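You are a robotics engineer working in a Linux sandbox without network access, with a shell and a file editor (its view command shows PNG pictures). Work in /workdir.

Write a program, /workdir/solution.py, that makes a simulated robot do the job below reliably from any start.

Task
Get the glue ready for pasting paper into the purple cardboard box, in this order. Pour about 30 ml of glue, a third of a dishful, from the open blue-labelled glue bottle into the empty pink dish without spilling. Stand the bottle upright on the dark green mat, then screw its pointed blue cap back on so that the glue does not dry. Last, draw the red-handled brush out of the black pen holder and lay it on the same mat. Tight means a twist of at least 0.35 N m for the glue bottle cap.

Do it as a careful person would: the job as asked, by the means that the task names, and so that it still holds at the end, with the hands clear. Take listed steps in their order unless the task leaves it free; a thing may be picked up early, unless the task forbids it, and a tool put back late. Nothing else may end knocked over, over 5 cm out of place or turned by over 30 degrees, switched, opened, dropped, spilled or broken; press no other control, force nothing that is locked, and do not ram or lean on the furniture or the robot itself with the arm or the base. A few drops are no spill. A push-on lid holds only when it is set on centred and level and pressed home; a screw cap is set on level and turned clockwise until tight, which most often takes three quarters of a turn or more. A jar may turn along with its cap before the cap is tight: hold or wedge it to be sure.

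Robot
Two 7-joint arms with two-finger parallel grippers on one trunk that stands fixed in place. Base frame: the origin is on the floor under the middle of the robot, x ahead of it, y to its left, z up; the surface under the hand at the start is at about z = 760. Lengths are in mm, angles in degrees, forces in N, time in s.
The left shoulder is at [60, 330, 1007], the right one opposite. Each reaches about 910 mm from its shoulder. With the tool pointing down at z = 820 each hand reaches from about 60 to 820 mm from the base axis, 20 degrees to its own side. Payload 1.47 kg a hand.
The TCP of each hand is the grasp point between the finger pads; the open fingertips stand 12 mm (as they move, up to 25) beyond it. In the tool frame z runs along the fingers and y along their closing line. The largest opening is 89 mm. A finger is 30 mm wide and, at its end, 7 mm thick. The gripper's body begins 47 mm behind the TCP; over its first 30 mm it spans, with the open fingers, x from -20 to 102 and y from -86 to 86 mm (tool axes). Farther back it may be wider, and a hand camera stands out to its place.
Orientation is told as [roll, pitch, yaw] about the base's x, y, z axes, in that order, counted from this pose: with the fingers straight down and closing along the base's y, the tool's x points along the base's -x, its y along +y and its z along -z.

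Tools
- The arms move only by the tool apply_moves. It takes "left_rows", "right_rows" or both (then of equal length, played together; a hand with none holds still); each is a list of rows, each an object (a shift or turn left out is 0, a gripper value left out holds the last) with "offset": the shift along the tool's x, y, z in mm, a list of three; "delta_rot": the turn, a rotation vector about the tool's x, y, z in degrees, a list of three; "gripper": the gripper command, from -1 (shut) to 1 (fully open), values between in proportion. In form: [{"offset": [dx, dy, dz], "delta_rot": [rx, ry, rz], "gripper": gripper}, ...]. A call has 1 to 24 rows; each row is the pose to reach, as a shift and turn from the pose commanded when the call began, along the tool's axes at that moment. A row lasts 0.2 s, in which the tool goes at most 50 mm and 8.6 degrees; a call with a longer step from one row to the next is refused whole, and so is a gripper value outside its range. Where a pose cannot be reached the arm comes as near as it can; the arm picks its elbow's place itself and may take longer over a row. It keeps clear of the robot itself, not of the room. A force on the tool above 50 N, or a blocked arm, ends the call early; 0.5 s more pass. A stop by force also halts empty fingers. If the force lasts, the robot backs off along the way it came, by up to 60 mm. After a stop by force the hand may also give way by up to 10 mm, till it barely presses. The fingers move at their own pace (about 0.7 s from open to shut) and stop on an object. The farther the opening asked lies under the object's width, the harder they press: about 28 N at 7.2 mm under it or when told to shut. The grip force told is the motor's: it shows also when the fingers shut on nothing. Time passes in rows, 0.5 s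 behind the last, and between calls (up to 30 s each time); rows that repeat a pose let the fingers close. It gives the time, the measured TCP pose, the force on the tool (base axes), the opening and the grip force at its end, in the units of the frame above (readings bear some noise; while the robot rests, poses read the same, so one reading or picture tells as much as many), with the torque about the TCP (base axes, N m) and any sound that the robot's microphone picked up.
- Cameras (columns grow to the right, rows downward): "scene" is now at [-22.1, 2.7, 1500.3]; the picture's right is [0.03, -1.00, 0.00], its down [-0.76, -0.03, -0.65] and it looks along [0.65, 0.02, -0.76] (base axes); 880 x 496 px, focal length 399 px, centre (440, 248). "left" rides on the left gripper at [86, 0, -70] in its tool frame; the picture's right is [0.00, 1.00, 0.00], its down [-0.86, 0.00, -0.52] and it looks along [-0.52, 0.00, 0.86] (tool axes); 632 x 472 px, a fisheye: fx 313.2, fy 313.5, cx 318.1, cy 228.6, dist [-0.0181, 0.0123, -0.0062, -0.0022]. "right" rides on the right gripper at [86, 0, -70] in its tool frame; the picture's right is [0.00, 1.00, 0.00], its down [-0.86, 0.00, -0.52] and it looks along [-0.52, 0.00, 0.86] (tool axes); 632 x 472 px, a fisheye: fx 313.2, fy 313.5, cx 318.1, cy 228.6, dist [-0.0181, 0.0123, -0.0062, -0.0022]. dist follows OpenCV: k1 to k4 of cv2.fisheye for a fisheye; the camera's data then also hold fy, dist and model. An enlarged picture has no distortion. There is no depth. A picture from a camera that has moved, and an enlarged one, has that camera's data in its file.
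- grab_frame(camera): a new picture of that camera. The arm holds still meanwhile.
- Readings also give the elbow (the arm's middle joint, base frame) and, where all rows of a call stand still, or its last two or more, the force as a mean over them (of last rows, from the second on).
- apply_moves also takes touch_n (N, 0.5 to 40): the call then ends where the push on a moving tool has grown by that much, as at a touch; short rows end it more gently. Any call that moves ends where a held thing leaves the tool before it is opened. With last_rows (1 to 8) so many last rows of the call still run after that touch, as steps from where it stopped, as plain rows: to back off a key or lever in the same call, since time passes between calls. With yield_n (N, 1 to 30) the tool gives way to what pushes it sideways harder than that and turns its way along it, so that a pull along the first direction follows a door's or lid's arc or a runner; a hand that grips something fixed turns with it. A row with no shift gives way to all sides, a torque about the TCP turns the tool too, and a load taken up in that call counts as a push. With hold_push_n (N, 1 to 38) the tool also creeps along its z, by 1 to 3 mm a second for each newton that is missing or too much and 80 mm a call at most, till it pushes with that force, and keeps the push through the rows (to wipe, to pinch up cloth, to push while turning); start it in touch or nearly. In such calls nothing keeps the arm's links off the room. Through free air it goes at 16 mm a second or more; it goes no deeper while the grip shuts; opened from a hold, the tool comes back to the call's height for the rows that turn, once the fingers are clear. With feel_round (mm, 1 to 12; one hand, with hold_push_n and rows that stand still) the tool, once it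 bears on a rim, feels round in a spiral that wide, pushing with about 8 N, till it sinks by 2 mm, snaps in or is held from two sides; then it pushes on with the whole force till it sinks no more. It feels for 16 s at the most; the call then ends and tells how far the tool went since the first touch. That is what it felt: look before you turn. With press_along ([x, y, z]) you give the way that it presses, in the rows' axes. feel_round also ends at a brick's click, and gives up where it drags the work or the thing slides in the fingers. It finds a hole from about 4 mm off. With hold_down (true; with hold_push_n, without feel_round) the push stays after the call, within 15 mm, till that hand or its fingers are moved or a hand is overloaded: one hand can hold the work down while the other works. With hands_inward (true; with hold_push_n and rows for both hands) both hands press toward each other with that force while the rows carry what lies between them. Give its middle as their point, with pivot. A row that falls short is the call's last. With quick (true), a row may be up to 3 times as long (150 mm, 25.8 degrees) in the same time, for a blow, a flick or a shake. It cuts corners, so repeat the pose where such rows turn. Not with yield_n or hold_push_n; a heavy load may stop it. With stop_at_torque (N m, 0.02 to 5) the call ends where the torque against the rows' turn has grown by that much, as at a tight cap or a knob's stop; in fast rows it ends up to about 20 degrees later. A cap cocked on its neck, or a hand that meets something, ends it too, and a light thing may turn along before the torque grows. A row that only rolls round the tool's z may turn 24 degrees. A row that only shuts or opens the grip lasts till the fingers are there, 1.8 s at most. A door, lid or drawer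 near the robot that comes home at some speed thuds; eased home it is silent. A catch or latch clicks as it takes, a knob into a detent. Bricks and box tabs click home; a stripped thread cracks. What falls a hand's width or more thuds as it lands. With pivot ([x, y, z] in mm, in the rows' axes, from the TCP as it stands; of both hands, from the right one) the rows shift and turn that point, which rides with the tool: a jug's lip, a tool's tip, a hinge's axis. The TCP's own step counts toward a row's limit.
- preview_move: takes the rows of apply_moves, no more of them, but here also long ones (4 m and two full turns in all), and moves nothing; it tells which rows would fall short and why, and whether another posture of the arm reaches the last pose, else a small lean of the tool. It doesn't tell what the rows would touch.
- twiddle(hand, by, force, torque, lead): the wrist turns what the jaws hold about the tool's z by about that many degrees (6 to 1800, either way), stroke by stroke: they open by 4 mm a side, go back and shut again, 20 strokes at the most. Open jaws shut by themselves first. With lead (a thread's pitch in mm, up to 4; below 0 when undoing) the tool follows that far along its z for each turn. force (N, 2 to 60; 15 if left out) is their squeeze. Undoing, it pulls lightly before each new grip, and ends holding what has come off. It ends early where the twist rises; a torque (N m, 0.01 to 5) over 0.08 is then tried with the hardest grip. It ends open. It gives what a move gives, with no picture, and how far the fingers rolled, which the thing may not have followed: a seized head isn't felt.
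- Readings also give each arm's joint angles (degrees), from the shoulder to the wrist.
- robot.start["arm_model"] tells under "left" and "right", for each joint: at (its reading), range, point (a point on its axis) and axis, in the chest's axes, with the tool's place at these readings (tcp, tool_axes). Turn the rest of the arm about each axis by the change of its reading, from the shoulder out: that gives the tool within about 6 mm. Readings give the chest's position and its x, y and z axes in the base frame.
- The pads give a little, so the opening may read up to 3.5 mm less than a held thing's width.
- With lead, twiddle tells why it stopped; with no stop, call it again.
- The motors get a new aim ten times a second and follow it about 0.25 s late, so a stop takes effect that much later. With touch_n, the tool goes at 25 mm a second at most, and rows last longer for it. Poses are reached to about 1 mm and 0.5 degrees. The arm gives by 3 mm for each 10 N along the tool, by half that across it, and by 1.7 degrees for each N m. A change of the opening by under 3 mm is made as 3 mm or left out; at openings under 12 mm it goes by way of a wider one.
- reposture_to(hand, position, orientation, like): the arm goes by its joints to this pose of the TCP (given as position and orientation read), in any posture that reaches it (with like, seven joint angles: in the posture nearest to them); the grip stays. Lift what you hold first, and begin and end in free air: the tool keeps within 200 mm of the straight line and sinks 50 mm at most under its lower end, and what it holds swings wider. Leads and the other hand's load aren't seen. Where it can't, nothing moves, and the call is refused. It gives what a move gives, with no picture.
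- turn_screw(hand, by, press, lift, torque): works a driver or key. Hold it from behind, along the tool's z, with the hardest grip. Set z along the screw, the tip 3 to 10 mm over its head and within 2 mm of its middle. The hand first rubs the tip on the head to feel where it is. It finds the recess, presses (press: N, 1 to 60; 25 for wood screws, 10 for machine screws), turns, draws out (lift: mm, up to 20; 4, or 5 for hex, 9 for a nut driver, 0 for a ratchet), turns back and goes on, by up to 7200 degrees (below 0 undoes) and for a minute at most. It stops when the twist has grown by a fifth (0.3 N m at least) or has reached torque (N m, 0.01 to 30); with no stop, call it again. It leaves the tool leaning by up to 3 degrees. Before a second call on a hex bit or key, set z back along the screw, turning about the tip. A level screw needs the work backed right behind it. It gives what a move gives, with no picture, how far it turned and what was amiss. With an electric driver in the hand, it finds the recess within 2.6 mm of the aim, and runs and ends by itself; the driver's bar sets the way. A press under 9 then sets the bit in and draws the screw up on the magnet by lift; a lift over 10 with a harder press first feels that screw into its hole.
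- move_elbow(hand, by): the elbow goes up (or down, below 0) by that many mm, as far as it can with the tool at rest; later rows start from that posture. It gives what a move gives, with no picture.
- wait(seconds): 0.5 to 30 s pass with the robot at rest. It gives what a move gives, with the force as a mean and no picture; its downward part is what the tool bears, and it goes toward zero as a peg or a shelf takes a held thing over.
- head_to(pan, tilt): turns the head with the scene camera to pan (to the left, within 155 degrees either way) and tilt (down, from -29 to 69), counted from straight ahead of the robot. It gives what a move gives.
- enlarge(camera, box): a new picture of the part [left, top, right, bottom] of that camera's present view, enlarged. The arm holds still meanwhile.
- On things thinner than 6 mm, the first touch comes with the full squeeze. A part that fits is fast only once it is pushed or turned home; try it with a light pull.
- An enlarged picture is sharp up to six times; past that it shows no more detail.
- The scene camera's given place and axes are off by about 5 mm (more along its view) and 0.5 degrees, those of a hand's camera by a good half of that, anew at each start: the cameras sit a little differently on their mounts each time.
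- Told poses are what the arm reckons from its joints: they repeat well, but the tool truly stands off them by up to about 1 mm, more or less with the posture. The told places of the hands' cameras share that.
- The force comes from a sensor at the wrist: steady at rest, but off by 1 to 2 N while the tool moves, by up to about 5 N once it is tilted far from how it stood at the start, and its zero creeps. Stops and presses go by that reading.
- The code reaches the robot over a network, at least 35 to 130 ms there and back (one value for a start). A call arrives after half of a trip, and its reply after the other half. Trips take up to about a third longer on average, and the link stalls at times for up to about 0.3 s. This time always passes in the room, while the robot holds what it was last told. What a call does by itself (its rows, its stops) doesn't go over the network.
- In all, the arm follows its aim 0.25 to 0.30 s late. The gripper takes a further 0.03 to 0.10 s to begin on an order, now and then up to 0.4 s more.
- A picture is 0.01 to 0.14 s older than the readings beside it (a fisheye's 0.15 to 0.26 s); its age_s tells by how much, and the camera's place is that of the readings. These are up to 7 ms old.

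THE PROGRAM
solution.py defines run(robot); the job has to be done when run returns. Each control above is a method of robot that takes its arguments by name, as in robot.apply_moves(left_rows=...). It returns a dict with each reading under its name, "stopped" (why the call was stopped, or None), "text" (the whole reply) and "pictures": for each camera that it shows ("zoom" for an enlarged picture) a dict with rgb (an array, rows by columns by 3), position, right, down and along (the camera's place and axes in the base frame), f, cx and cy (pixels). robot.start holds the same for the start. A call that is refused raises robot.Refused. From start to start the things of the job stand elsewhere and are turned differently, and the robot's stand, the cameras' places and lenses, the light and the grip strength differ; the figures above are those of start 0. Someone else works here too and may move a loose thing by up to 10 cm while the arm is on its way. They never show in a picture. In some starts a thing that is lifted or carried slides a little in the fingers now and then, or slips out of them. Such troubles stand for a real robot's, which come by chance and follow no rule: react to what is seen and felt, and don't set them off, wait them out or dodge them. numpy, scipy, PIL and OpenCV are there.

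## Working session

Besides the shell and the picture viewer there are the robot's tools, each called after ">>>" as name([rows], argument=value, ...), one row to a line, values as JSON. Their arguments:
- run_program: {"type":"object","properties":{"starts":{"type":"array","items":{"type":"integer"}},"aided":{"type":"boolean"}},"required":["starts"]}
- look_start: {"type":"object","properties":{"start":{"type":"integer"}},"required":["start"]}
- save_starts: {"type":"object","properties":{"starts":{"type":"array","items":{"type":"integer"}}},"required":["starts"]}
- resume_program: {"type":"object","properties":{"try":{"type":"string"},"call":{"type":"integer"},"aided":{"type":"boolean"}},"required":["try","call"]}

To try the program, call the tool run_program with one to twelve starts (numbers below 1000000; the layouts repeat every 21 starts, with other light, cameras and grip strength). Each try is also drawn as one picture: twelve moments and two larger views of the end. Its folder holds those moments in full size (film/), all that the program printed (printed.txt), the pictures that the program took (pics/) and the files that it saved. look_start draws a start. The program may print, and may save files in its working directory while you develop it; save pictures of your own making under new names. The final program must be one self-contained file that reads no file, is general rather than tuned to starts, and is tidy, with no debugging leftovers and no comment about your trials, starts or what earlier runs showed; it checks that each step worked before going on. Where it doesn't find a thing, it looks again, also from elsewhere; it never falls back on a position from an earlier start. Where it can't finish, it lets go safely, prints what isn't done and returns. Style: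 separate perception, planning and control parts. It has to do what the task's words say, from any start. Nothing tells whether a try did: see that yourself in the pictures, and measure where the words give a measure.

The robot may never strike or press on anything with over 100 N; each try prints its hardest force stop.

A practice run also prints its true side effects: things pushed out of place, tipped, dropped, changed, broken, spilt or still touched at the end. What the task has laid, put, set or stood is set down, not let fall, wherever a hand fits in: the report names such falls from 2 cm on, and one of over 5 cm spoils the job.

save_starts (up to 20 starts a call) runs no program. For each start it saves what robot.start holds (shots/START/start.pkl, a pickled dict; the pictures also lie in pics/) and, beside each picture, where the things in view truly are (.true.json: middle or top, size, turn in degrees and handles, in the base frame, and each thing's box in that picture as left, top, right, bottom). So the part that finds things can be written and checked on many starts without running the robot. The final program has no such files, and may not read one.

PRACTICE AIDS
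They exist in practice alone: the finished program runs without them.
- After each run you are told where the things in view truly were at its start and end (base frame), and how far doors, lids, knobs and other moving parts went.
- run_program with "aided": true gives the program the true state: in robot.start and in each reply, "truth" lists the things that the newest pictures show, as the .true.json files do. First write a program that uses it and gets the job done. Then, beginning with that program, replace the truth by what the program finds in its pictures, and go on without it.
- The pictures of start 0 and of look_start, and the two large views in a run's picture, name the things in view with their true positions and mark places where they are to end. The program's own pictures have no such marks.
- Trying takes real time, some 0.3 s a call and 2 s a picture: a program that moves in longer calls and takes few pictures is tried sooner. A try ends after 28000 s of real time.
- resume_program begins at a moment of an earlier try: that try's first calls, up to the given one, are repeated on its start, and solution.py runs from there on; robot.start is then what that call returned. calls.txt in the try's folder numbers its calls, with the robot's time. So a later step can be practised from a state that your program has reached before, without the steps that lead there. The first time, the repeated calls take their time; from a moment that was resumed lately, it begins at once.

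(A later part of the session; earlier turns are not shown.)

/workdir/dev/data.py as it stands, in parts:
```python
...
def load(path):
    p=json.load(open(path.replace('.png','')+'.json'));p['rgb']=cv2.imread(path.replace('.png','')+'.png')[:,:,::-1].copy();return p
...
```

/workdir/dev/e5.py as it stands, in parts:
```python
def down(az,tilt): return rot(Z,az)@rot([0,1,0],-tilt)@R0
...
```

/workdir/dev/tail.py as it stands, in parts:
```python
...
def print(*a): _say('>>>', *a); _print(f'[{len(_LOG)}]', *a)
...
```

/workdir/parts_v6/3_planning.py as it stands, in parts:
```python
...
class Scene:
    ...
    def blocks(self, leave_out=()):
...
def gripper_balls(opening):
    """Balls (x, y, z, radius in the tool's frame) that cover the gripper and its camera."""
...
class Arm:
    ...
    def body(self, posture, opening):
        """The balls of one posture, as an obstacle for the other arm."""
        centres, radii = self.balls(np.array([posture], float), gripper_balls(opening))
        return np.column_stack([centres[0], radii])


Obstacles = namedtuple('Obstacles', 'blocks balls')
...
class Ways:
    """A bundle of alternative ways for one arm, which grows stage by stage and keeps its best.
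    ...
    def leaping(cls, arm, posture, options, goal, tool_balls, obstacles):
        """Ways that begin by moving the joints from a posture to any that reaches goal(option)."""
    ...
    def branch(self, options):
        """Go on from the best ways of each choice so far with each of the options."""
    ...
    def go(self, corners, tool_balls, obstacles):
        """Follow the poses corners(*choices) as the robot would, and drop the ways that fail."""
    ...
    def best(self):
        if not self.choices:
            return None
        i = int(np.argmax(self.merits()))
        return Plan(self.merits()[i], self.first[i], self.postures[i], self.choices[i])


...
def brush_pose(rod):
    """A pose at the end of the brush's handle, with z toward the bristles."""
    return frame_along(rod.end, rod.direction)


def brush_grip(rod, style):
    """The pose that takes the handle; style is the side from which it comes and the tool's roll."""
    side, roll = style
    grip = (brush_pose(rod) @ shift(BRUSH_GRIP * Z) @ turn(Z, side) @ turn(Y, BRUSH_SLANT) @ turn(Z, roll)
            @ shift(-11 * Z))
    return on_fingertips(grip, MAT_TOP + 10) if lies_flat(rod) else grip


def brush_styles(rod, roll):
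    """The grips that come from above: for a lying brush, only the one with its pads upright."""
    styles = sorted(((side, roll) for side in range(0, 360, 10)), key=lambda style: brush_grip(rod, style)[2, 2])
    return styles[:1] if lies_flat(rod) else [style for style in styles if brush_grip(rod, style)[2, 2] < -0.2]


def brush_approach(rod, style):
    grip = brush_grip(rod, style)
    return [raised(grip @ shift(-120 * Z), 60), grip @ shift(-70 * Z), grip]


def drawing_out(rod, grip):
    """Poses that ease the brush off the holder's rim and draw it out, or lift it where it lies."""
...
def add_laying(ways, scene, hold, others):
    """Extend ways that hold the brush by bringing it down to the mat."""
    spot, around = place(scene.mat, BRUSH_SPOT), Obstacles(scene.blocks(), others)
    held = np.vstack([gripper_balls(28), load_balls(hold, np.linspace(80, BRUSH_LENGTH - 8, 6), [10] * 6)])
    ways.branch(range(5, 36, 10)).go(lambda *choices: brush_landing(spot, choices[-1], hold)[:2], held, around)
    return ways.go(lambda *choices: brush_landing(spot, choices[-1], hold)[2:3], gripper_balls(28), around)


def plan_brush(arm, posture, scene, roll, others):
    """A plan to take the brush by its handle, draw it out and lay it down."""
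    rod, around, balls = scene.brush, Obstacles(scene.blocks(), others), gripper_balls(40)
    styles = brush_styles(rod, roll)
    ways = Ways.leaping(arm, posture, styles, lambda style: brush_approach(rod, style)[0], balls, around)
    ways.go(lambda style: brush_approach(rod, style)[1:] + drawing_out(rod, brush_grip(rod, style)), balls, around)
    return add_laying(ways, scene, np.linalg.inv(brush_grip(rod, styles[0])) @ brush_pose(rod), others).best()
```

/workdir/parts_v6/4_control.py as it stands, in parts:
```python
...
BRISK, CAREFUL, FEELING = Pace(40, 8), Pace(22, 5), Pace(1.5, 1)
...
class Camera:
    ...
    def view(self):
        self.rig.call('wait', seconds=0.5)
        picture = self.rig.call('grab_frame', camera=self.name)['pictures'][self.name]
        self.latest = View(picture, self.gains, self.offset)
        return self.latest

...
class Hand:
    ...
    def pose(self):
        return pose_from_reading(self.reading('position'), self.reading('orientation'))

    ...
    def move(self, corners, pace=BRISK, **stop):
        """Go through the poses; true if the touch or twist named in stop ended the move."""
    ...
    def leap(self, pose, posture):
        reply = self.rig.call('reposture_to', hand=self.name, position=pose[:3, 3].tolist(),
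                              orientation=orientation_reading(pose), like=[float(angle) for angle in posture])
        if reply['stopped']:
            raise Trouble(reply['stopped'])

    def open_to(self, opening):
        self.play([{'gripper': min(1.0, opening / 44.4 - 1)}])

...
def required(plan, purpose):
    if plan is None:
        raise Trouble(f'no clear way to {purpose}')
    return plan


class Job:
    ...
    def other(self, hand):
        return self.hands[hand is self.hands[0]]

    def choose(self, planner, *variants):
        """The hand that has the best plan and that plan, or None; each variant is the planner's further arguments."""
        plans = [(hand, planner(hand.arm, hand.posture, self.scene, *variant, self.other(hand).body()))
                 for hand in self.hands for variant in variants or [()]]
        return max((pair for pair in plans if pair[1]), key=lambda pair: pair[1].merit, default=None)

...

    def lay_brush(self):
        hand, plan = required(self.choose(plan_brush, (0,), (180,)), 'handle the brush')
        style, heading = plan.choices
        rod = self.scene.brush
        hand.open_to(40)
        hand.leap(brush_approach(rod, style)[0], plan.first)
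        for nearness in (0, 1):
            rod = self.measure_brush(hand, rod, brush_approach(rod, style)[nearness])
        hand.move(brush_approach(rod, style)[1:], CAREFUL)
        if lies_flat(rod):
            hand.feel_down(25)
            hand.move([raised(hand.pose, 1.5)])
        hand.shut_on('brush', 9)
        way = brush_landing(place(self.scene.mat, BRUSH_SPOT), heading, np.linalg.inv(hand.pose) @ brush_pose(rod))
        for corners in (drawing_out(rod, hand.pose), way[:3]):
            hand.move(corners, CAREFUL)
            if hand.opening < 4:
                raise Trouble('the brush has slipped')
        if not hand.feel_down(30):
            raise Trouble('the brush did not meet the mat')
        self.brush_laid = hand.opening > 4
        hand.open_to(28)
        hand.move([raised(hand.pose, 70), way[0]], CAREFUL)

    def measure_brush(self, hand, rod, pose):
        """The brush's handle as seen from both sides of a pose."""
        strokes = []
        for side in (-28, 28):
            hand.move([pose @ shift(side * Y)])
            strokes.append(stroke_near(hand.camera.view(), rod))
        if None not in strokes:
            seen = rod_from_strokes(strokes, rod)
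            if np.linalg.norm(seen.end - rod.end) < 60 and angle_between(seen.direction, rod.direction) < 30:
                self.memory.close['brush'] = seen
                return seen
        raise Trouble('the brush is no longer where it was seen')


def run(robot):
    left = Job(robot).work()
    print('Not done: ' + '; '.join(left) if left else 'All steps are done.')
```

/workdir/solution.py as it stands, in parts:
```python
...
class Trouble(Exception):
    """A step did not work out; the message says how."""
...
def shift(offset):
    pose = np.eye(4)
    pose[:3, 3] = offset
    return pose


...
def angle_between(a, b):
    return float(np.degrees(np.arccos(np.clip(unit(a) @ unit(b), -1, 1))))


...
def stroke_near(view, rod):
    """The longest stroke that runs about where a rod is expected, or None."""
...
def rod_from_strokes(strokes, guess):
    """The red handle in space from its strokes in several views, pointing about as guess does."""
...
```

```bash
cd /workdir; cat runs/033_start102/dev.txt | cut -c1-220; python3 - <<'E'
import pickle,glob,numpy as np
for f in sorted(glob.glob('/workdir/runs/033*/log.pkl')):
    L=pickle.load(open(f,'rb'))
    i=max(k for k,(n,a,r) in enumerate(L) if n=='apply_moves' and list(a.values())[0]==[{'gripper':-1.0}])
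    h=list(L[i][1])[0].split('_')[0]
    print(f[14:26],h,[ [int(v) for v in L[k][2][h+'_joint angles']] for k in (i-14,i,i+1,i+2)])
    for k,(n,a,r) in enumerate(L):
        if 'reach' in r.get('text',''): print('    ',k,[l for l in r['text'].split('\n') if 'reach' in l])
E
grep -h "plan_brush\|rod_from" runs/033*/dev.txt | cut -c1-150
```

```text
[3] mount_offset [-3.9 -1.6  5.8] 0.66 
[6] mount_offset [-3.6 -1.7  6. ] 0.64 
[9] mount_offset [-0.2 -4.7 -0.5] 0.68 
[12] mount_offset [-0.2 -4.7 -0.2] 0.71 
[16] find scene glue bottle [ 311.7 -210.2  760. ]  true ([311.0, -204.0, 834.0], 0) 
[17] find scene dish [409.9 190.8 760. ]  true ([411.0, 193.0, 777.0], 0) 
[19] find scene cap None  true ([380.0, -230.0, 781.0], 0) 
[24] find scene cap None  true ([380.0, -230.0, 781.0], 0) (24s)
[28] find scene cap None  true ([380.0, -230.0, 781.0], 0) 
[32] find left cap [ 377.6 -229.3  760. ]  true ([380.0, -230.0, 781.0], 0) 
[37] find_brush (array([ 822.5, -363.2,  937. ]), array([  6.8,  47.5, -87.8]), 120) true ([816.0, -307.0, 851.0], 30) 
[37] choose plan_brush: right merit 0.38 ((50, 180), 35) [ 15.  19.  -7.  94. -41.  38. -84.] 
[45] rod_from_strokes [ 817.5 -356.2  933.1] [  0.   52.3 -85.2] 134 true ([816.0, -307.0, 851.0], 30) 
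[51] rod_from_strokes [ 817.5 -356.6  933.7] [ -0.9  52.8 -84.9] 128 true ([816.0, -307.0, 851.0], 30) 
[53] shut_on brush 10.0 [ 810.7 -332.3  908. ] F [ 0.1 -0.1  0. ]  
[57] feel_down True [693.6 -68.8 794.1] F [ 0.4 -0.1  1.5] 
[64] find scene glue bottle [ 311.7 -210.1  760. ]  true ([311.0, -204.0, 834.0], 0) 
[65] find scene dish [409.7 190.8 760. ]  true ([411.0, 193.0, 777.0], 0) 
[67] find scene cap None  true ([380.0, -230.0, 781.0], 0) 
[72] find scene cap None  true ([380.0, -230.0, 781.0], 0) 
[76] find scene cap None  true ([380.0, -230.0, 781.0], 0) 
[80] find left cap [ 377.6 -229.4  760. ]  true ([380.0, -230.0, 781.0], 0) 
[85] find_brush (array([669. , -91.3, 768. ]), array([80., 60.,  0.]), 137) true ([740.0, -29.0, 771.0], 89) 
[85] >>> All steps are done.
033_start100 right [[48, 24, -37, 97, -38, 25, -78], [20, 51, -17, 69, -20, 22, -96], [21, 45, -21, 56, -20, 41, -108], [39, 30, -19, 80, 12, 48, -28]]
033_start101 right [[35, 20, -17, 91, -41, 45, -73], [19, 43, -11, 76, -30, 34, -84], [20, 37, -12, 63, -31, 53, -96], [35, 21, -8, 94, 7, 41, -15]]
033_start102 right [[15, 18, -7, 93, -40, 38, -84], [6, 40, -5, 82, -35, 27, -88], [8, 33, -6, 71, -35, 46, -100], [16, 13, 1, 104, 8, 38, -26]]
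033_start103 right [[25, 28, -9, 76, -37, 57, -76], [12, 46, -5, 69, -30, 46, -84], [14, 44, -8, 49, -32, 66, -96], [23, 16, 1, 103, 7, 34, -16]]
033_start204 right [[25, 27, -10, 78, -37, 56, -76], [13, 46, -6, 67, -29, 46, -85], [15, 45, -8, 48, -31, 67, -97], [23, 15, 0, 104, 8, 35, -17]]
033_start206 right [[35, 22, -18, 89, -39, 44, -75], [20, 43, -12, 77, -29, 33, -84], [21, 37, -13, 63, -30, 53, -97], [36, 22, -9, 93, 7, 41, -15]]
033_start244 right [[33, 25, -23, 87, -38, 39, -77], [13, 53, -11, 61, -22, 36, -95], [13, 53, -13, 37, -24, 58, -107], [26, 23, -5, 90, 9, 41, -23]]
033_start54/ right [[23, 25, -18, 87, -35, 35, -86], [8, 51, -9, 64, -23, 33, -98], [9, 48, -11, 46, -25, 52, -109], [22, 21, -7, 93, 12, 42, -30]]
033_start55/ right [[40, 25, -37, 97, -33, 20, -86], [15, 49, -16, 72, -18, 20, -102], [17, 42, -19, 61, -19, 37, -113], [34, 29, -18, 81, 13, 49, -34]]
033_start58/ right [[41, 25, -38, 100, -36, 8, -87], [16, 48, -14, 77, -25, 9, -100], [17, 38, -15, 69, -23, 27, -114], [34, 33, -16, 73, 9, 51, -33]]
033_start63/ right [[27, 23, -10, 87, -42, 46, -75], [17, 43, -8, 77, -37, 34, -79], [18, 37, -8, 63, -36, 54, -94], [27, 21, 0, 94, 3, 40, -13]]
033_start65/ right [[14, 19, -7, 93, -39, 37, -85], [6, 39, -5, 83, -35, 27, -89], [8, 33, -6, 71, -34, 46, -100], [15, 14, 1, 104, 9, 38, -27]]
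[22] choose plan_brush: right merit 0.30 ((40, 180), 35) [ 50.  25. -40.  98. -37.  25. -79.] 
[30] rod_from_strokes [ 868.9 -257.3  935.8] [  1.1  52.4 -85.2] 123 true ([866.0, -207.0, 851.0], 30) 
[36] rod_from_strokes [ 867.3 -256.1  935.3] [  0.6  52.5 -85.1] 121 true ([866.0, -207.0, 851.0], 30) 
[22] choose plan_brush: right merit 0.37 ((50, 180), 35) [ 35.  21. -17.  92. -42.  45. -73.] 
[30] rod_from_strokes [ 816.4 -258.3  934. ] [ -1.5  53.3 -84.6] 133 true ([816.0, -207.0, 851.0], 30) 
[36] rod_from_strokes [ 816.2 -257.9  934.9] [ -1.7  53.2 -84.6] 129 true ([816.0, -207.0, 851.0], 30) 
[37] choose plan_brush: right merit 0.38 ((50, 180), 35) [ 15.  19.  -7.  94. -41.  38. -84.] 
[45] rod_from_strokes [ 817.5 -356.2  933.1] [  0.   52.3 -85.2] 134 true ([816.0, -307.0, 851.0], 30) 
[51] rod_from_strokes [ 817.5 -356.6  933.7] [ -0.9  52.8 -84.9] 128 true ([816.0, -307.0, 851.0], 30) 
[22] choose plan_brush: right merit 0.37 ((60, 180), 35) [ 26.  28. -10.  77. -37.  57. -77.] 
[30] rod_from_strokes [ 814.9 -305.1  934.4] [  0.7  51.2 -85.9] 135 true ([816.0, -257.0, 851.0], 30) 
[36] rod_from_strokes [ 815.4 -307.3  934.9] [ -0.9  53.9 -84.2] 134 true ([816.0, -257.0, 851.0], 30) 
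[22] choose plan_brush: right merit 0.42 ((60, 180), 35) [ 25.  27. -10.  79. -37.  57. -77.] 
[30] rod_from_strokes [ 816.1 -307.1  935.1] [  0.   51.8 -85.5] 134 true ([816.0, -257.0, 851.0], 30) 
[36] rod_from_strokes [ 817.6 -309.8  934.8] [ -1.   53.4 -84.5] 135 true ([816.0, -257.0, 851.0], 30) 
[22] choose plan_brush: right merit 0.38 ((50, 180), 35) [ 35.  22. -18.  89. -39.  45. -75.] 
[30] rod_from_strokes [ 816.3 -258.9  935.5] [ -0.9  53.8 -84.3] 132 true ([816.0, -207.0, 851.0], 30) 
[36] rod_from_strokes [ 816.5 -259.9  936.1] [ -1.3  53.8 -84.3] 129 true ([816.0, -207.0, 851.0], 30) 
[22] choose plan_brush: right merit 0.34 ((50, 180), 35) [ 34.  26. -23.  88. -39.  39. -78.] 
[30] rod_from_strokes [ 867.  -305.8  933.9] [ -0.3  52.5 -85.1] 131 true ([866.0, -256.0, 851.0], 30) 
[36] rod_from_strokes [ 866.9 -306.5  934.1] [ -0.8  53.2 -84.7] 129 true ([866.0, -256.0, 851.0], 30) 
[22] choose plan_brush: right merit 0.35 ((50, 180), 35) [ 24.  25. -20.  88. -35.  35. -87.] 
[30] rod_from_strokes [ 865.6 -357.2  935.4] [ -0.7  52.9 -84.8] 132 true ([866.0, -306.0, 851.0], 30) 
[36] rod_from_strokes [ 866.4 -359.5  935.8] [ -1.2  53.4 -84.5] 130 true ([866.0, -306.0, 851.0], 30) 
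[22] choose plan_brush: right merit 0.30 ((40, 180), 35) [ 40.  25. -36.  97. -35.  20. -85.] 
[30] rod_from_strokes [ 866.3 -305.9  935.1] [  0.1  51.2 -85.9] 129 true ([866.0, -257.0, 851.0], 30) 
[36] rod_from_strokes [ 867.7 -306.7  934.1] [ -1.5  52.5 -85.1] 123 true ([866.0, -257.0, 851.0], 30) 
[22] choose plan_brush: right merit 0.26 ((30, 180), 35) [ 42.  26. -40. 101. -35.   8. -88.] 
[30] rod_from_strokes [ 865.6 -257.6  934.9] [ -0.1  52.  -85.4] 127 true ([866.0, -206.0, 851.0], 30) 
[36] rod_from_strokes [ 866.6 -258.   934.9] [ -1.9  52.9 -84.8] 113 true ([866.0, -206.0, 851.0], 30) 
[22] choose plan_brush: right merit 0.38 ((50, 180), 35) [ 29.  23. -11.  87. -42.  46. -76.] 
[30] rod_from_strokes [ 816.9 -257.3  936. ] [  1.6  51.1 -85.9] 136 true ([816.0, -207.0, 851.0], 30) 
[36] rod_from_strokes [ 816.9 -257.   936. ] [  0.9  52.  -85.4] 128 true ([816.0, -207.0, 851.0], 30) 
[23] choose plan_brush: right merit 0.39 ((50, 180), 35) [ 14.  19.  -8.  93. -39.  38. -86.] 
[31] rod_from_strokes [ 815.3 -357.1  934.3] [  0.   52.  -85.4] 135 true ([816.0, -307.0, 851.0], 30) 
[37] rod_from_strokes [ 816.2 -358.9  934.5] [ -1.2  53.2 -84.7] 129 true ([816.0, -307.0, 851.0], 30) 
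```

View /workdir/runs/033_start102/film.png

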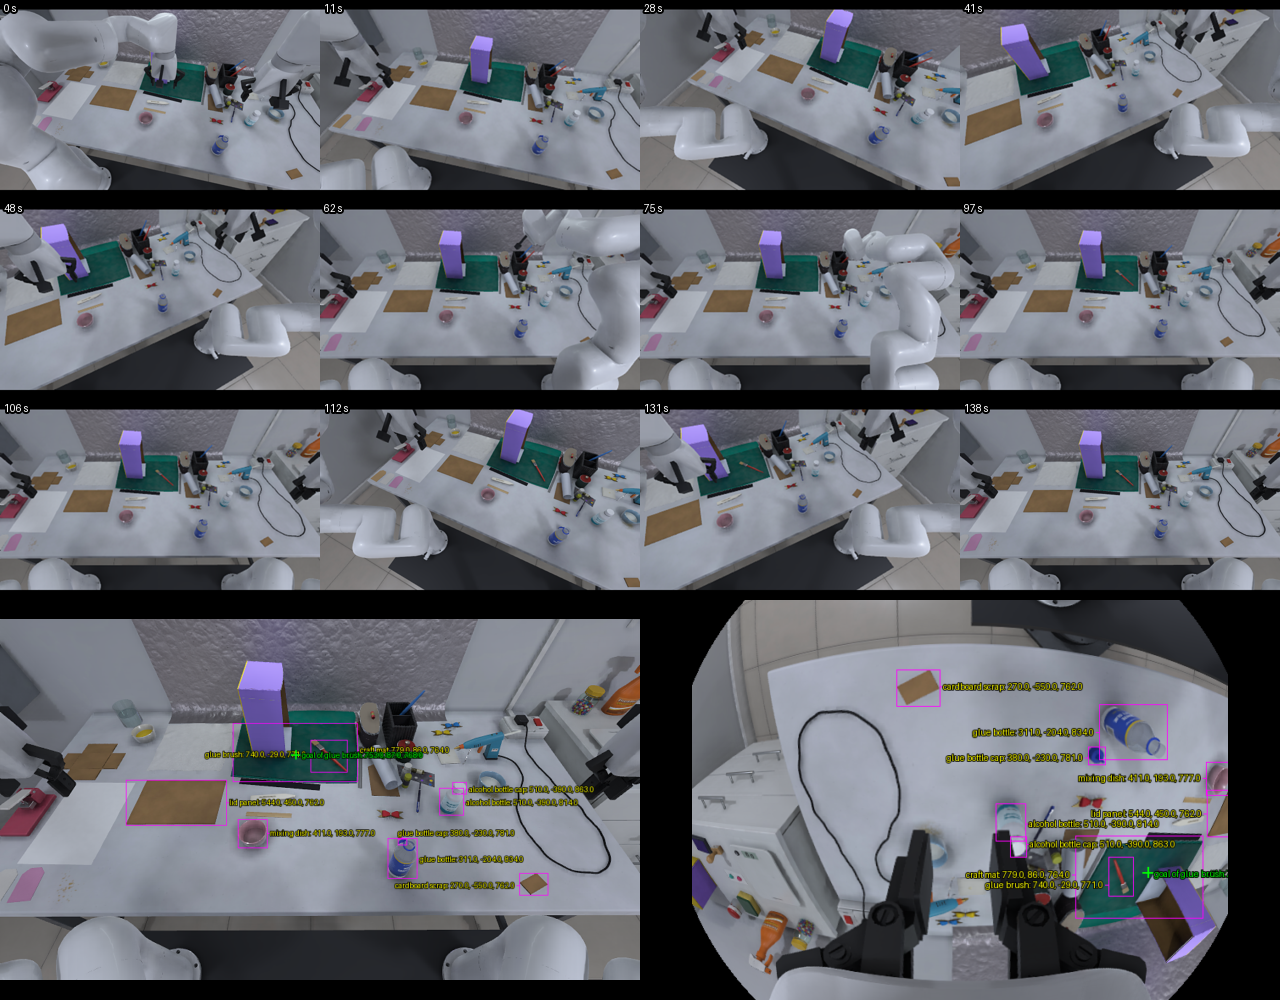

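```bash
cd /workdir; grep -n "hand.ways()" -B3 -A3 parts/4_control.py | head -60; python3 - <<'E'
p='parts/3_planning.py'; t=open(p).read()
old=t[t.index('def plan_brush('):]
tail=old[old.index('.best()\n')+len('.best()\n'):]
new='''def add_brush(ways, scene, roll, others):
    """Extend ways that have chosen a style by taking the brush, drawing it out and laying it down."""
    rod = scene.brush
    ways.go(lambda style: brush_approach(rod, style) + drawing_out(rod, brush_grip(rod, style)),
            gripper_balls(40), Obstacles(scene.blocks(), others))
    hold = np.linalg.inv(brush_grip(rod, brush_styles(rod, roll)[0])) @ brush_pose(rod)
    return add_laying(ways, scene, hold, others)


def plan_brush(arm, posture, scene, roll, others):
    """A plan to look at the brush from near by, take it by its handle and lay it on the mat."""
    rod = scene.brush
    ways = Ways.leaping(arm, posture, brush_styles(rod, roll), lambda style: brush_approach(rod, style)[0],
                        gripper_balls(40), Obstacles(scene.blocks(), others))
    return add_brush(ways, scene, roll, others).best()
'''+tail
open(p,'w').write(t.replace(old,new))
p='parts/4_control.py'; t=open(p).read()
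old=t[t.index('    def lay_brush(self):'):t.index("        hand.move(brush_approach(rod, style)[1:], CAREFUL)")]
new='''    def lay_brush(self):
        hand, plan = required(self.choose(plan_brush, (0,), (180,)), 'handle the brush')
        style, heading = self.approach_brush(hand, plan)
        rod = self.scene.brush
'''
t=t.replace(old,new)
old=t[t.index('    def measure_brush('):t.index('def run(robot):')]
new='''    def approach_brush(self, hand, plan):
        """Come before the brush; gives the style and the heading, chosen anew by how it is seen from near by."""
        scene, style = self.scene, plan.choices[0]
        roll = style[1]
        hand.open_to(40)
        hand.leap(brush_approach(scene.brush, style)[0], plan.first)
        self.measure_brush(hand, brush_approach(scene.brush, style)[0])
        ways = add_brush(hand.ways().branch(brush_styles(scene.brush, roll)), scene, roll, self.other(hand).body())
        style, heading = required(ways.best(), 'draw the brush out').choices
        far, near, _ = brush_approach(scene.brush, style)
        hand.move([far])
        self.measure_brush(hand, near)
        return style, heading

    def measure_brush(self, hand, pose):
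        """Note the brush's handle as it is seen from both sides of a pose."""
        rod, strokes = self.scene.brush, []
        for side in (-28, 28):
            hand.move([pose @ shift(side * Y)])
            strokes.append(stroke_near(hand.camera.view(), rod))
        if None not in strokes:
            seen = rod_from_strokes(strokes, rod)
            if np.linalg.norm(seen.end - rod.end) < 60 and angle_between(seen.direction, rod.direction) < 30:
                self.scene.brush = self.memory.close['brush'] = seen
                return
        raise Trouble('the brush is no longer where it was seen')


'''
open(p,'w').write(t.replace(old,new))
E
grep -n "def steps_between" -A6 parts/*.py; tail -62 parts/4_control.py; dev/mk.sh dev dev/brushonly.py; sed -n '/def brush_in_place/,+8p' solution.py
```

```text
405-        """Bring the bottle over the dish and pour; if the dish has been moved, go after it."""
406-        for _ in range(3):
407-            hold, dish, others = bottle.check(), self.scene.feet[DISH.name], self.other(hand).body()
408:            ways = add_landing(add_pour(hand.ways(), self.scene, hold, others), self.scene, hold, others)
409-            style = required(ways.best(), 'pour').choices[0]
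410-            hand.move([upright_over(dish, style, hold), looking_over(dish, style, hold)], CAREFUL)
411-            try:
--
441-        """Set the bottle on the mat, and learn from its known place how far off the head's camera sees."""
442-        bottle.follow()
443-        hold = bottle.hold
444:        ways = add_landing(hand.ways(), self.scene, hold, self.other(hand).body())
445-        heading = required(ways.best(), 'the mat').choices[0]
446-        hand.move(bottle_landing(place(self.scene.mat, BOTTLE_SPOT), heading, hold)[:1], CAREFUL)
447-        corner = find_mat_corner(hand.camera.view(), self.scene.mat)
parts/1_head.py:110:def steps_between(start, end, step, step_angle):
parts/1_head.py-111-    length = np.linalg.norm(end[..., :3, 3] - start[..., :3, 3], axis=-1).max()
parts/1_head.py-112-    angle = np.linalg.norm(turn_between(start, end), axis=-1).max()
parts/1_head.py-113-    return max(1, int(np.ceil(max(length / step, angle / step_angle))))
parts/1_head.py-114-
parts/1_head.py-115-
parts/1_head.py-116-def subdivide(start, corners, step, step_angle):
                    twist = max(twist, hand.twist() - slack)
                    if twist > TIGHT + 0.15:
                        break
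            hand.open_to(2 * CAP_RADIUS + 10)
            self.tight = twist > TIGHT + 0.06
            if self.tight:
                return
        raise Trouble('the cap does not get tight')

    # -------------------------------------------------------------------- the brush

    def lay_brush(self):
        hand, plan = required(self.choose(plan_brush, (0,), (180,)), 'handle the brush')
        style, heading = self.approach_brush(hand, plan)
        rod = self.scene.brush
        hand.move(brush_approach(rod, style)[1:], CAREFUL)
        if lies_flat(rod):
            hand.feel_down(25)
            hand.move([raised(hand.pose, 1.5)])
        hand.shut_on('brush', 9)
        way = brush_landing(place(self.scene.mat, BRUSH_SPOT), heading, np.linalg.inv(hand.pose) @ brush_pose(rod))
        for corners in (drawing_out(rod, hand.pose), way[:3]):
            hand.move(corners, CAREFUL)
            if hand.opening < 4:
                raise Trouble('the brush has slipped')
        if not hand.feel_down(30):
            raise Trouble('the brush did not meet the mat')
        self.brush_laid = hand.opening > 4
        hand.open_to(28)
        hand.move([raised(hand.pose, 70), way[0]], CAREFUL)

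    def approach_brush(self, hand, plan):
        """Come before the brush; gives the style and the heading, chosen anew by how it is seen from near by."""
        scene, style = self.scene, plan.choices[0]
        roll = style[1]
        hand.open_to(40)
        hand.leap(brush_approach(scene.brush, style)[0], plan.first)
        self.measure_brush(hand, brush_approach(scene.brush, style)[0])
        ways = add_brush(hand.ways().branch(brush_styles(scene.brush, roll)), scene, roll, self.other(hand).body())
        style, heading = required(ways.best(), 'draw the brush out').choices
        far, near, _ = brush_approach(scene.brush, style)
        hand.move([far])
        self.measure_brush(hand, near)
        return style, heading

    def measure_brush(self, hand, pose):
        """Note the brush's handle as it is seen from both sides of a pose."""
        rod, strokes = self.scene.brush, []
        for side in (-28, 28):
            hand.move([pose @ shift(side * Y)])
            strokes.append(stroke_near(hand.camera.view(), rod))
        if None not in strokes:
            seen = rod_from_strokes(strokes, rod)
            if np.linalg.norm(seen.end - rod.end) < 60 and angle_between(seen.direction, rod.direction) < 30:
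                self.scene.brush = self.memory.close['brush'] = seen
                return
        raise Trouble('the brush is no longer where it was seen')


def run(robot):
    left = Job(robot).work()
    print('Not done: ' + '; '.join(left) if left else 'All steps are done.')
1848 solution.py
    def brush_in_place(self):
        ends = (self.brush.end, self.brush.end + self.brush.length * self.brush.direction)
        return lies_flat(self.brush) and all(self.on_mat(end) for end in ends)

    def on_mat(self, point):
        x, y, _ = place(np.linalg.inv(self.mat), point)
        return 0 < x < MAT_DEPTH and 0 < y < MAT_WIDTH

    def grounded(self, point):
```

>>> run_program(starts=[244,100,54,55,103,63,65], aided=true)

```text
start 244: the program ran to its end; ended at 120 s after 91 calls; force stops 0; side effects: none; picture: runs/034_start244/film.png
truly, at the start (base frame, mm): glue bottle middle [587.0, 4.0, 834.0], turned 155.0 degrees; mixing dish middle [327.0, -116.0, 777.0], turned -169.0 degrees; craft mat middle [829.0, 137.0, 764.0], turned -90.0 degrees; glue brush middle [866.0, -256.0, 851.0], turned 0.0 degrees; glue bottle cap middle [430.0, -180.0, 781.0], turned -90.0 degrees; stirring stick middle [540.0, 210.0, 761.0], turned -93.0 degrees; alcohol bottle cap middle [560.0, -340.0, 863.0], turned -100.0 degrees; burnisher middle [605.0, 203.0, 764.0], turned -86.0 degrees; bow middle [539.0, -162.0, 765.0], turned -95.0 degrees; alcohol bottle middle [560.0, -340.0, 814.0], turned -100.0 degrees; foam strip middle [664.0, 187.0, 761.0], turned 84.0 degrees; lime paint cap middle [654.0, -227.0, 806.0], turned 140.0 degrees
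truly, at the end (base frame, mm): glue bottle middle [587.0, 4.0, 834.0], turned 155.0 degrees; mixing dish middle [327.0, -116.0, 777.0], turned -169.0 degrees; craft mat middle [829.0, 137.0, 764.0], turned -90.0 degrees; glue brush middle [780.0, 24.0, 771.0], turned -54.0 degrees; cardboard scrap middle [320.0, -500.0, 762.0], turned -65.0 degrees; alcohol bottle cap middle [560.0, -340.0, 863.0], turned -100.0 degrees; alcohol bottle middle [560.0, -340.0, 814.0], turned -100.0 degrees
truly, parts that move: glue gun trigger turns from 0 (shut) to 24 (open) degrees: -0 at the start, -0 to -0 on the way, -0 at the end
[91] All steps are done.

start 100: the program ran to its end; ended at 116 s after 91 calls; force stops 0; side effects: none; picture: runs/034_start100/film.png
truly, at the start (base frame, mm): glue bottle middle [410.0, 9.0, 834.0], turned 8.0 degrees; mixing dish middle [370.0, 146.0, 777.0], turned -109.0 degrees; craft mat middle [829.0, 186.0, 764.0], turned -90.0 degrees; glue brush middle [866.0, -207.0, 851.0], turned 0.0 degrees; alcohol bottle cap middle [560.0, -290.0, 863.0], turned -100.0 degrees; glue bottle cap middle [430.0, -130.0, 781.0], turned -90.0 degrees; alcohol bottle middle [560.0, -290.0, 814.0], turned -100.0 degrees; stirring stick middle [540.0, 260.0, 761.0], turned -93.0 degrees; burnisher middle [605.0, 253.0, 764.0], turned -86.0 degrees; bow middle [539.0, -112.0, 765.0], turned -95.0 degrees; lime paint cap middle [654.0, -177.0, 806.0], turned 140.0 degrees; pen middle [609.0, -214.0, 763.0], turned 164.0 degrees; white paint cap middle [682.0, -179.0, 824.0], turned 130.0 degrees; foam strip middle [664.0, 237.0, 761.0], turned 84.0 degrees; paint bottle middle [654.0, -177.0, 784.0], turned 140.0 degrees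; paint bottle middle [682.0, -179.0, 793.0], turned 130.0 degrees
truly, at the end (base frame, mm): glue bottle middle [410.0, 9.0, 834.0], turned 8.0 degrees; mixing dish middle [370.0, 146.0, 777.0], turned -109.0 degrees; craft mat middle [829.0, 186.0, 764.0], turned -90.0 degrees; glue brush middle [796.0, 27.0, 771.0], turned -85.0 degrees; cardboard scrap middle [320.0, -450.0, 762.0], turned -65.0 degrees; alcohol bottle cap middle [560.0, -290.0, 863.0], turned -100.0 degrees
truly, parts that move: glue gun trigger turns from 0 (shut) to 24 (open) degrees: -0 at the start, -0 to -0 on the way, -0 at the end
[91] All steps are done.

start 54: the program ran to its end; ended at 117 s after 91 calls; force stops 0; side effects: none; picture: runs/034_start54/film.png
truly, at the start (base frame, mm): glue bottle middle [526.0, 16.0, 834.0], turned -123.0 degrees; mixing dish middle [369.0, 24.0, 777.0], turned 144.0 degrees; craft mat middle [829.0, 87.0, 764.0], turned -90.0 degrees; glue brush middle [866.0, -306.0, 851.0], turned 0.0 degrees; glue bottle cap middle [430.0, -230.0, 781.0], turned -90.0 degrees; stirring stick middle [540.0, 160.0, 761.0], turned -93.0 degrees; bow middle [539.0, -212.0, 765.0], turned -95.0 degrees; alcohol bottle cap middle [560.0, -390.0, 863.0], turned -100.0 degrees; burnisher middle [605.0, 153.0, 764.0], turned -86.0 degrees; alcohol bottle middle [560.0, -390.0, 814.0], turned -100.0 degrees; lime paint cap middle [654.0, -277.0, 806.0], turned 140.0 degrees; white paint cap middle [682.0, -279.0, 824.0], turned 130.0 degrees; foam strip middle [664.0, 137.0, 761.0], turned 84.0 degrees; pen middle [609.0, -314.0, 763.0], turned 164.0 degrees
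truly, at the end (base frame, mm): glue bottle middle [526.0, 16.0, 834.0], turned -123.0 degrees; mixing dish middle [369.0, 24.0, 777.0], turned 144.0 degrees; craft mat middle [829.0, 87.0, 764.0], turned -90.0 degrees; glue brush middle [798.0, -55.0, 771.0], turned -65.0 degrees; cardboard scrap middle [320.0, -550.0, 762.0], turned -65.0 degrees; alcohol bottle cap middle [560.0, -390.0, 863.0], turned -100.0 degrees; alcohol bottle middle [560.0, -390.0, 814.0], turned -100.0 degrees; glue bottle cap middle [430.0, -230.0, 781.0], turned -90.0 degrees
truly, parts that move: glue gun trigger turns from 0 (shut) to 24 (open) degrees: -0 at the start, -0 to -0 on the way, -0 at the end
[91] All steps are done.

start 55: the program ran to its end; ended at 120 s after 91 calls; force stops 0; side effects: none; picture: runs/034_start55/film.png
truly, at the start (base frame, mm): glue bottle middle [587.0, 4.0, 834.0], turned 155.0 degrees; mixing dish middle [327.0, -116.0, 777.0], turned -169.0 degrees; craft mat middle [829.0, 136.0, 764.0], turned -90.0 degrees; glue brush middle [866.0, -257.0, 851.0], turned 0.0 degrees; alcohol bottle cap middle [560.0, -340.0, 863.0], turned -100.0 degrees; glue bottle cap middle [430.0, -180.0, 781.0], turned -90.0 degrees; stirring stick middle [540.0, 210.0, 761.0], turned -93.0 degrees; alcohol bottle middle [560.0, -340.0, 814.0], turned -100.0 degrees; bow middle [539.0, -162.0, 765.0], turned -95.0 degrees; burnisher middle [605.0, 203.0, 764.0], turned -86.0 degrees; lime paint cap middle [654.0, -227.0, 806.0], turned 140.0 degrees; white paint cap middle [682.0, -229.0, 824.0], turned 130.0 degrees; pen middle [609.0, -264.0, 763.0], turned 164.0 degrees; paint bottle middle [654.0, -227.0, 784.0], turned 140.0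 degrees; foam strip middle [664.0, 187.0, 761.0], turned 84.0 degrees; paint bottle middle [682.0, -229.0, 793.0], turned 130.0 degrees
truly, at the end (base frame, mm): glue bottle middle [587.0, 4.0, 834.0], turned 155.0 degrees; mixing dish middle [327.0, -116.0, 777.0], turned -169.0 degrees; craft mat middle [829.0, 136.0, 764.0], turned -90.0 degrees; glue brush middle [795.0, 23.0, 771.0], turned -55.0 degrees; cardboard scrap middle [320.0, -500.0, 762.0], turned -65.0 degrees; alcohol bottle cap middle [560.0, -340.0, 863.0], turned -100.0 degrees; alcohol bottle middle [560.0, -340.0, 814.0], turned -100.0 degrees
truly, parts that move: glue gun trigger turns from 0 (shut) to 24 (open) degrees: -0 at the start, -0 to -0 on the way, -0 at the end
[91] All steps are done.

start 103: the program ran to its end; ended at 115 s after 91 calls; force stops 0; side effects: none; picture: runs/034_start103/film.png
truly, at the start (base frame, mm): glue bottle middle [411.0, -95.0, 834.0], turned -113.0 degrees; mixing dish middle [283.0, 154.0, 777.0], turned -179.0 degrees; craft mat middle [779.0, 136.0, 764.0], turned -90.0 degrees; glue brush middle [816.0, -257.0, 851.0], turned 0.0 degrees; alcohol bottle cap middle [510.0, -340.0, 863.0], turned -100.0 degrees; glue bottle cap middle [380.0, -180.0, 781.0], turned -90.0 degrees; stirring stick middle [490.0, 210.0, 761.0], turned -93.0 degrees; burnisher middle [555.0, 203.0, 764.0], turned -86.0 degrees; alcohol bottle middle [510.0, -340.0, 814.0], turned -100.0 degrees; bow middle [489.0, -162.0, 765.0], turned -95.0 degrees; foam strip middle [614.0, 187.0, 761.0], turned 84.0 degrees; lime paint cap middle [604.0, -227.0, 806.0], turned 140.0 degrees; white paint cap middle [632.0, -229.0, 824.0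], turned 130.0 degrees; pen middle [559.0, -264.0, 763.0], turned 164.0 degrees; paint bottle middle [604.0, -227.0, 784.0], turned 140.0 degrees
truly, at the end (base frame, mm): glue bottle middle [411.0, -95.0, 834.0], turned -113.0 degrees; mixing dish middle [283.0, 154.0, 777.0], turned -179.0 degrees; craft mat middle [779.0, 136.0, 764.0], turned -90.0 degrees; glue brush middle [745.0, 21.0, 771.0], turned -56.0 degrees; alcohol bottle cap middle [510.0, -340.0, 863.0], turned -100.0 degrees; cardboard scrap middle [270.0, -500.0, 762.0], turned -65.0 degrees; alcohol bottle middle [510.0, -340.0, 814.0], turned -100.0 degrees; lid panel middle [544.0, 500.0, 762.0], turned -90.0 degrees
truly, parts that move: glue gun trigger turns from 0 (shut) to 24 (open) degrees: -0 at the start, -0 to -0 on the way, -0 at the end
[91] All steps are done.

start 63: the program ran to its end; ended at 118 s after 91 calls; force stops 0; side effects: none; picture: runs/034_start63/film.png
truly, at the start (base frame, mm): glue bottle middle [530.0, 39.0, 834.0], turned -81.0 degrees; mixing dish middle [304.0, 167.0, 777.0], turned -107.0 degrees; craft mat middle [779.0, 186.0, 764.0], turned -90.0 degrees; glue brush middle [816.0, -207.0, 851.0], turned 0.0 degrees; alcohol bottle cap middle [510.0, -290.0, 863.0], turned -100.0 degrees; alcohol bottle middle [510.0, -290.0, 814.0], turned -100.0 degrees; glue bottle cap middle [380.0, -130.0, 781.0], turned -90.0 degrees; bow middle [489.0, -112.0, 765.0], turned -95.0 degrees; lime paint cap middle [604.0, -177.0, 806.0], turned 140.0 degrees; stirring stick middle [490.0, 260.0, 761.0], turned -93.0 degrees; white paint cap middle [632.0, -179.0, 824.0], turned 130.0 degrees; pen middle [559.0, -214.0, 763.0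], turned 164.0 degrees; paint bottle middle [604.0, -177.0, 784.0], turned 140.0 degrees; burnisher middle [555.0, 253.0, 764.0], turned -86.0 degrees; paint bottle middle [632.0, -179.0, 793.0], turned 130.0 degrees; foam strip middle [614.0, 237.0, 761.0], turned 84.0 degrees
truly, at the end (base frame, mm): glue bottle middle [530.0, 39.0, 834.0], turned -81.0 degrees; mixing dish middle [304.0, 167.0, 777.0], turned -107.0 degrees; craft mat middle [779.0, 186.0, 764.0], turned -90.0 degrees; glue brush middle [754.0, 51.0, 771.0], turned -65.0 degrees; cardboard scrap middle [270.0, -450.0, 762.0], turned -65.0 degrees; alcohol bottle cap middle [510.0, -290.0, 863.0], turned -100.0 degrees; alcohol bottle middle [510.0, -290.0, 814.0], turned -100.0 degrees; lid panel middle [544.0, 550.0, 762.0], turned -90.0 degrees; glue gun cord middle [539.0, -612.0, 765.0]
truly, parts that move: glue gun trigger turns from 0 (shut) to 24 (open) degrees: -0 at the start, -0 to -0 on the way, -0 at the end
[91] All steps are done.

start 65: the program ran to its end; ended at 118 s after 91 calls; force stops 0; side effects: none; picture: runs/034_start65/film.png
truly, at the start (base frame, mm): glue bottle middle [344.0, -155.0, 834.0], turned 75.0 degrees; mixing dish middle [240.0, 110.0, 777.0], turned 158.0 degrees; craft mat middle [779.0, 86.0, 764.0], turned -90.0 degrees; glue brush middle [816.0, -307.0, 851.0], turned 0.0 degrees; alcohol bottle cap middle [510.0, -390.0, 863.0], turned -100.0 degrees; glue bottle cap middle [380.0, -230.0, 781.0], turned -90.0 degrees; alcohol bottle middle [510.0, -390.0, 814.0], turned -100.0 degrees; bow middle [489.0, -212.0, 765.0], turned -95.0 degrees; lime paint cap middle [604.0, -277.0, 806.0], turned 140.0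 degrees; stirring stick middle [490.0, 160.0, 761.0], turned -93.0 degrees; white paint cap middle [632.0, -279.0, 824.0], turned 130.0 degrees; pen middle [559.0, -314.0, 763.0], turned 164.0 degrees; paint bottle middle [604.0, -277.0, 784.0], turned 140.0 degrees; burnisher middle [555.0, 153.0, 764.0], turned -86.0 degrees; paint bottle middle [632.0, -279.0, 793.0], turned 130.0 degrees; foam strip middle [614.0, 137.0, 761.0], turned 84.0 degrees
truly, at the end (base frame, mm): glue bottle middle [344.0, -155.0, 834.0], turned 75.0 degrees; mixing dish middle [240.0, 110.0, 777.0], turned 158.0 degrees; craft mat middle [779.0, 86.0, 764.0], turned -90.0 degrees; glue brush middle [751.0, -36.0, 771.0], turned -56.0 degrees; alcohol bottle cap middle [510.0, -390.0, 863.0], turned -100.0 degrees; cardboard scrap middle [270.0, -550.0, 762.0], turned -65.0 degrees; alcohol bottle middle [510.0, -390.0, 814.0], turned -100.0 degrees; glue bottle cap middle [380.0, -230.0, 781.0], turned -90.0 degrees; lid panel middle [544.0, 450.0, 762.0], turned -90.0 degrees
truly, parts that move: glue gun trigger turns from 0 (shut) to 24 (open) degrees: -0 at the start, -0 to -0 on the way, -0 at the end
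[91] All steps are done.
```

```bash
cd /workdir; python3 - <<'E'
import pickle,glob,numpy as np
for f in sorted(glob.glob('/workdir/runs/034*/log.pkl')):
    L=pickle.load(open(f,'rb'))
    for i in [k for k,(n,a,r) in enumerate(L) if n=='apply_moves' and list(a.values())[0]==[{'gripper':-1.0}]]:
        h=list(L[i][1])[0].split('_')[0]
        print(f[14:26],h,[ [int(v) for v in L[k][2][h+'_joint angles']] for k in (i,i+1,i+2,i+3)])
    for k,(n,a,r) in enumerate(L):
        if 'reach' in r.get('text',''): print('    ',k,[l for l in r['text'].split('\n') if 'reach' in l])
E
grep -h "plan_brush\|draw the" runs/034*/dev.txt | cut -c1-150; grep -h "TEXT\|STOP\|s)$" runs/034*/dev.txt | cut -c1-170
```

```text
034_start100 right [[22, 51, -20, 70, -17, 21, -98], [21, 45, -21, 57, -19, 41, -109], [45, 37, -31, 70, 3, 55, -15], [47, 57, -27, 71, 17, 31, 18]]
034_start100 left [[31, 49, -6, 82, -23, 24, -123], [28, 37, -1, 77, -21, 40, -130], [28, 49, -2, 77, -22, 32, -130], [28, 51, -2, 77, -22, 30, -129]]
034_start103 right [[13, 40, -8, 81, -33, 30, -85], [15, 34, -9, 69, -34, 49, -97], [27, 17, -4, 100, 7, 38, -20], [26, 41, 0, 93, 12, 19, -19]]
034_start103 right [[21, 42, 5, 97, 1, 9, -15], [20, 28, 6, 94, 1, 27, -13], [20, 42, 6, 93, 2, 18, -13], [20, 44, 6, 92, 2, 17, -13]]
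034_start244 right [[12, 49, -11, 72, -23, 20, -99], [14, 42, -15, 60, -23, 38, -111], [31, 27, -13, 83, 10, 47, -32], [30, 48, -6, 81, 19, 25, -24]]
034_start244 right [[23, 49, 2, 85, 7, 16, -20], [23, 36, 1, 81, 5, 33, -17], [23, 48, 2, 81, 6, 24, -16], [22, 50, 2, 81, 6, 22, -17]]
034_start54/ right [[5, 47, -7, 74, -25, 19, -103], [6, 40, -8, 62, -26, 37, -114], [20, 23, -7, 89, 8, 45, -37], [22, 45, -2, 86, 20, 23, -31]]
034_start54/ right [[18, 44, 3, 93, 4, 11, -20], [19, 30, 2, 89, 3, 29, -18], [18, 44, 1, 88, 4, 20, -9], [18, 46, 1, 88, 4, 19, -9]]
034_start55/ right [[15, 49, -16, 72, -19, 20, -102], [16, 42, -17, 60, -21, 39, -112], [32, 29, -16, 81, 12, 48, -34], [32, 51, -10, 76, 25, 28, -27]]
034_start55/ right [[13, 52, 14, 82, -15, 18, -5], [10, 39, 18, 78, -12, 34, -7], [13, 52, 15, 76, -12, 26, -5], [13, 54, 14, 76, -12, 24, -5]]
034_start63/ right [[17, 43, -8, 77, -34, 34, -82], [18, 37, -9, 63, -34, 54, -95], [29, 21, -2, 94, 3, 41, -14], [30, 45, -1, 86, 7, 22, -11]]
034_start63/ right [[20, 47, 10, 90, -22, 14, 8], [16, 33, 16, 87, -16, 31, 2], [21, 46, 9, 85, -19, 23, 17], [22, 48, 8, 85, -19, 21, 17]]
034_start65/ right [[7, 39, -6, 83, -36, 27, -87], [8, 32, -6, 72, -35, 45, -100], [16, 14, 1, 103, 8, 38, -27], [19, 39, 2, 97, 14, 18, -26]]
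034_start65/ right [[56, 51, -44, 94, 81, 37, -65], [63, 39, -56, 92, 63, 48, -50], [58, 52, -47, 92, 71, 38, -57], [57, 53, -46, 92, 73, 37, -59]]
[22] choose plan_brush: right merit 0.30 ((40, 180), 35) [ 50.  25. -41.  98. -37.  25. -78.] 
[30] required draw the brush out: merit 0.33 ((40, 180), 5) [ 46.  27. -34.  91. -35.  29. -81.] 
[56] choose plan_brush: left merit 0.84 ((170, 0), 5) [  37.   23.   -8.   96.  -23.   38. -125.] 
[64] required draw the brush out: merit 0.90 ((170, 0), 5) [  34.   20.   -6.  101.  -23.   36. -127.] 
[22] choose plan_brush: right merit 0.37 ((50, 180), 35) [ 25.  19. -11.  94. -44.  42. -76.] 
[30] required draw the brush out: merit 0.38 ((50, 180), 35) [ 25.  23. -11.  86. -41.  44. -78.] 
[56] choose plan_brush: right merit 0.83 ((140, 180), 35) [ 18.  17.   7. 107.   7.  27. -20.] 
[64] required draw the brush out: merit 0.91 ((140, 180), 35) [ 15.  18.   8. 105.   9.  28. -24.] 
[22] choose plan_brush: right merit 0.34 ((50, 180), 35) [ 34.  26. -23.  88. -39.  40. -78.] 
[30] required draw the brush out: merit 0.31 ((40, 180), 35) [ 33.  31. -22.  79. -34.  43. -81.] 
[56] choose plan_brush: right merit 0.42 ((140, 180), 35) [ 23.  21.   1. 101.  10.  29. -21.] 
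[64] required draw the brush out: merit 0.63 ((140, 180), 35) [ 21.  22.   2.  99.  11.  30. -25.] 
[22] choose plan_brush: right merit 0.34 ((50, 180), 35) [ 24.  25. -20.  89. -37.  35. -85.] 
[30] required draw the brush out: merit 0.33 ((40, 180), 35) [ 22.  29. -17.  81. -35.  38. -86.] 
[56] choose plan_brush: right merit 0.82 ((150, 180), 35) [  9.  20.   7. 102.  21.  33. -33.] 
[64] required draw the brush out: merit 0.90 ((140, 180), 25) [  7.  22.   7.  99.  22.  34. -36.] 
[22] choose plan_brush: right merit 0.31 ((40, 180), 35) [ 35.  24. -31.  96. -35.  22. -86.] 
[30] required draw the brush out: merit 0.34 ((40, 180), 35) [ 35.  27. -29.  89. -31.  26. -90.] 
[56] choose plan_brush: right merit 0.80 ((140, 180), 35) [  3.  27.  24.  95. -11.  30.  -8.] 
[64] required draw the brush out: merit 0.89 ((140, 180), 35) [  2.  28.  23.  93.  -8.  31. -13.] 
[22] choose plan_brush: right merit 0.38 ((50, 180), 35) [ 29.  23. -11.  87. -41.  46. -77.] 
[30] required draw the brush out: merit 0.47 ((50, 180), 35) [ 28.  28. -11.  78. -38.  50. -79.] 
[56] choose plan_brush: right merit 0.80 ((140, 180), 25) [ 10.  22.  21. 102. -12.  28.  -0.] 
[64] required draw the brush out: merit 0.89 ((140, 180), 25) [  8.  22.  21. 101. -11.  28.  -4.] 
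[22] choose plan_brush: right merit 0.38 ((50, 180), 35) [ 14.  19.  -8.  94. -40.  38. -84.] 
[30] required draw the brush out: merit 0.37 ((50, 180), 35) [ 14.  23.  -6.  86. -39.  41. -86.] 
[56] choose plan_brush: right merit 0.77 ((140, 180), 35) [ 81.  35. -71. 107.  59.  41. -54.] 
[64] required draw the brush out: merit 0.85 ((150, 180), 35) [ 74.  32. -66. 105.  56.  40. -55.] 
```

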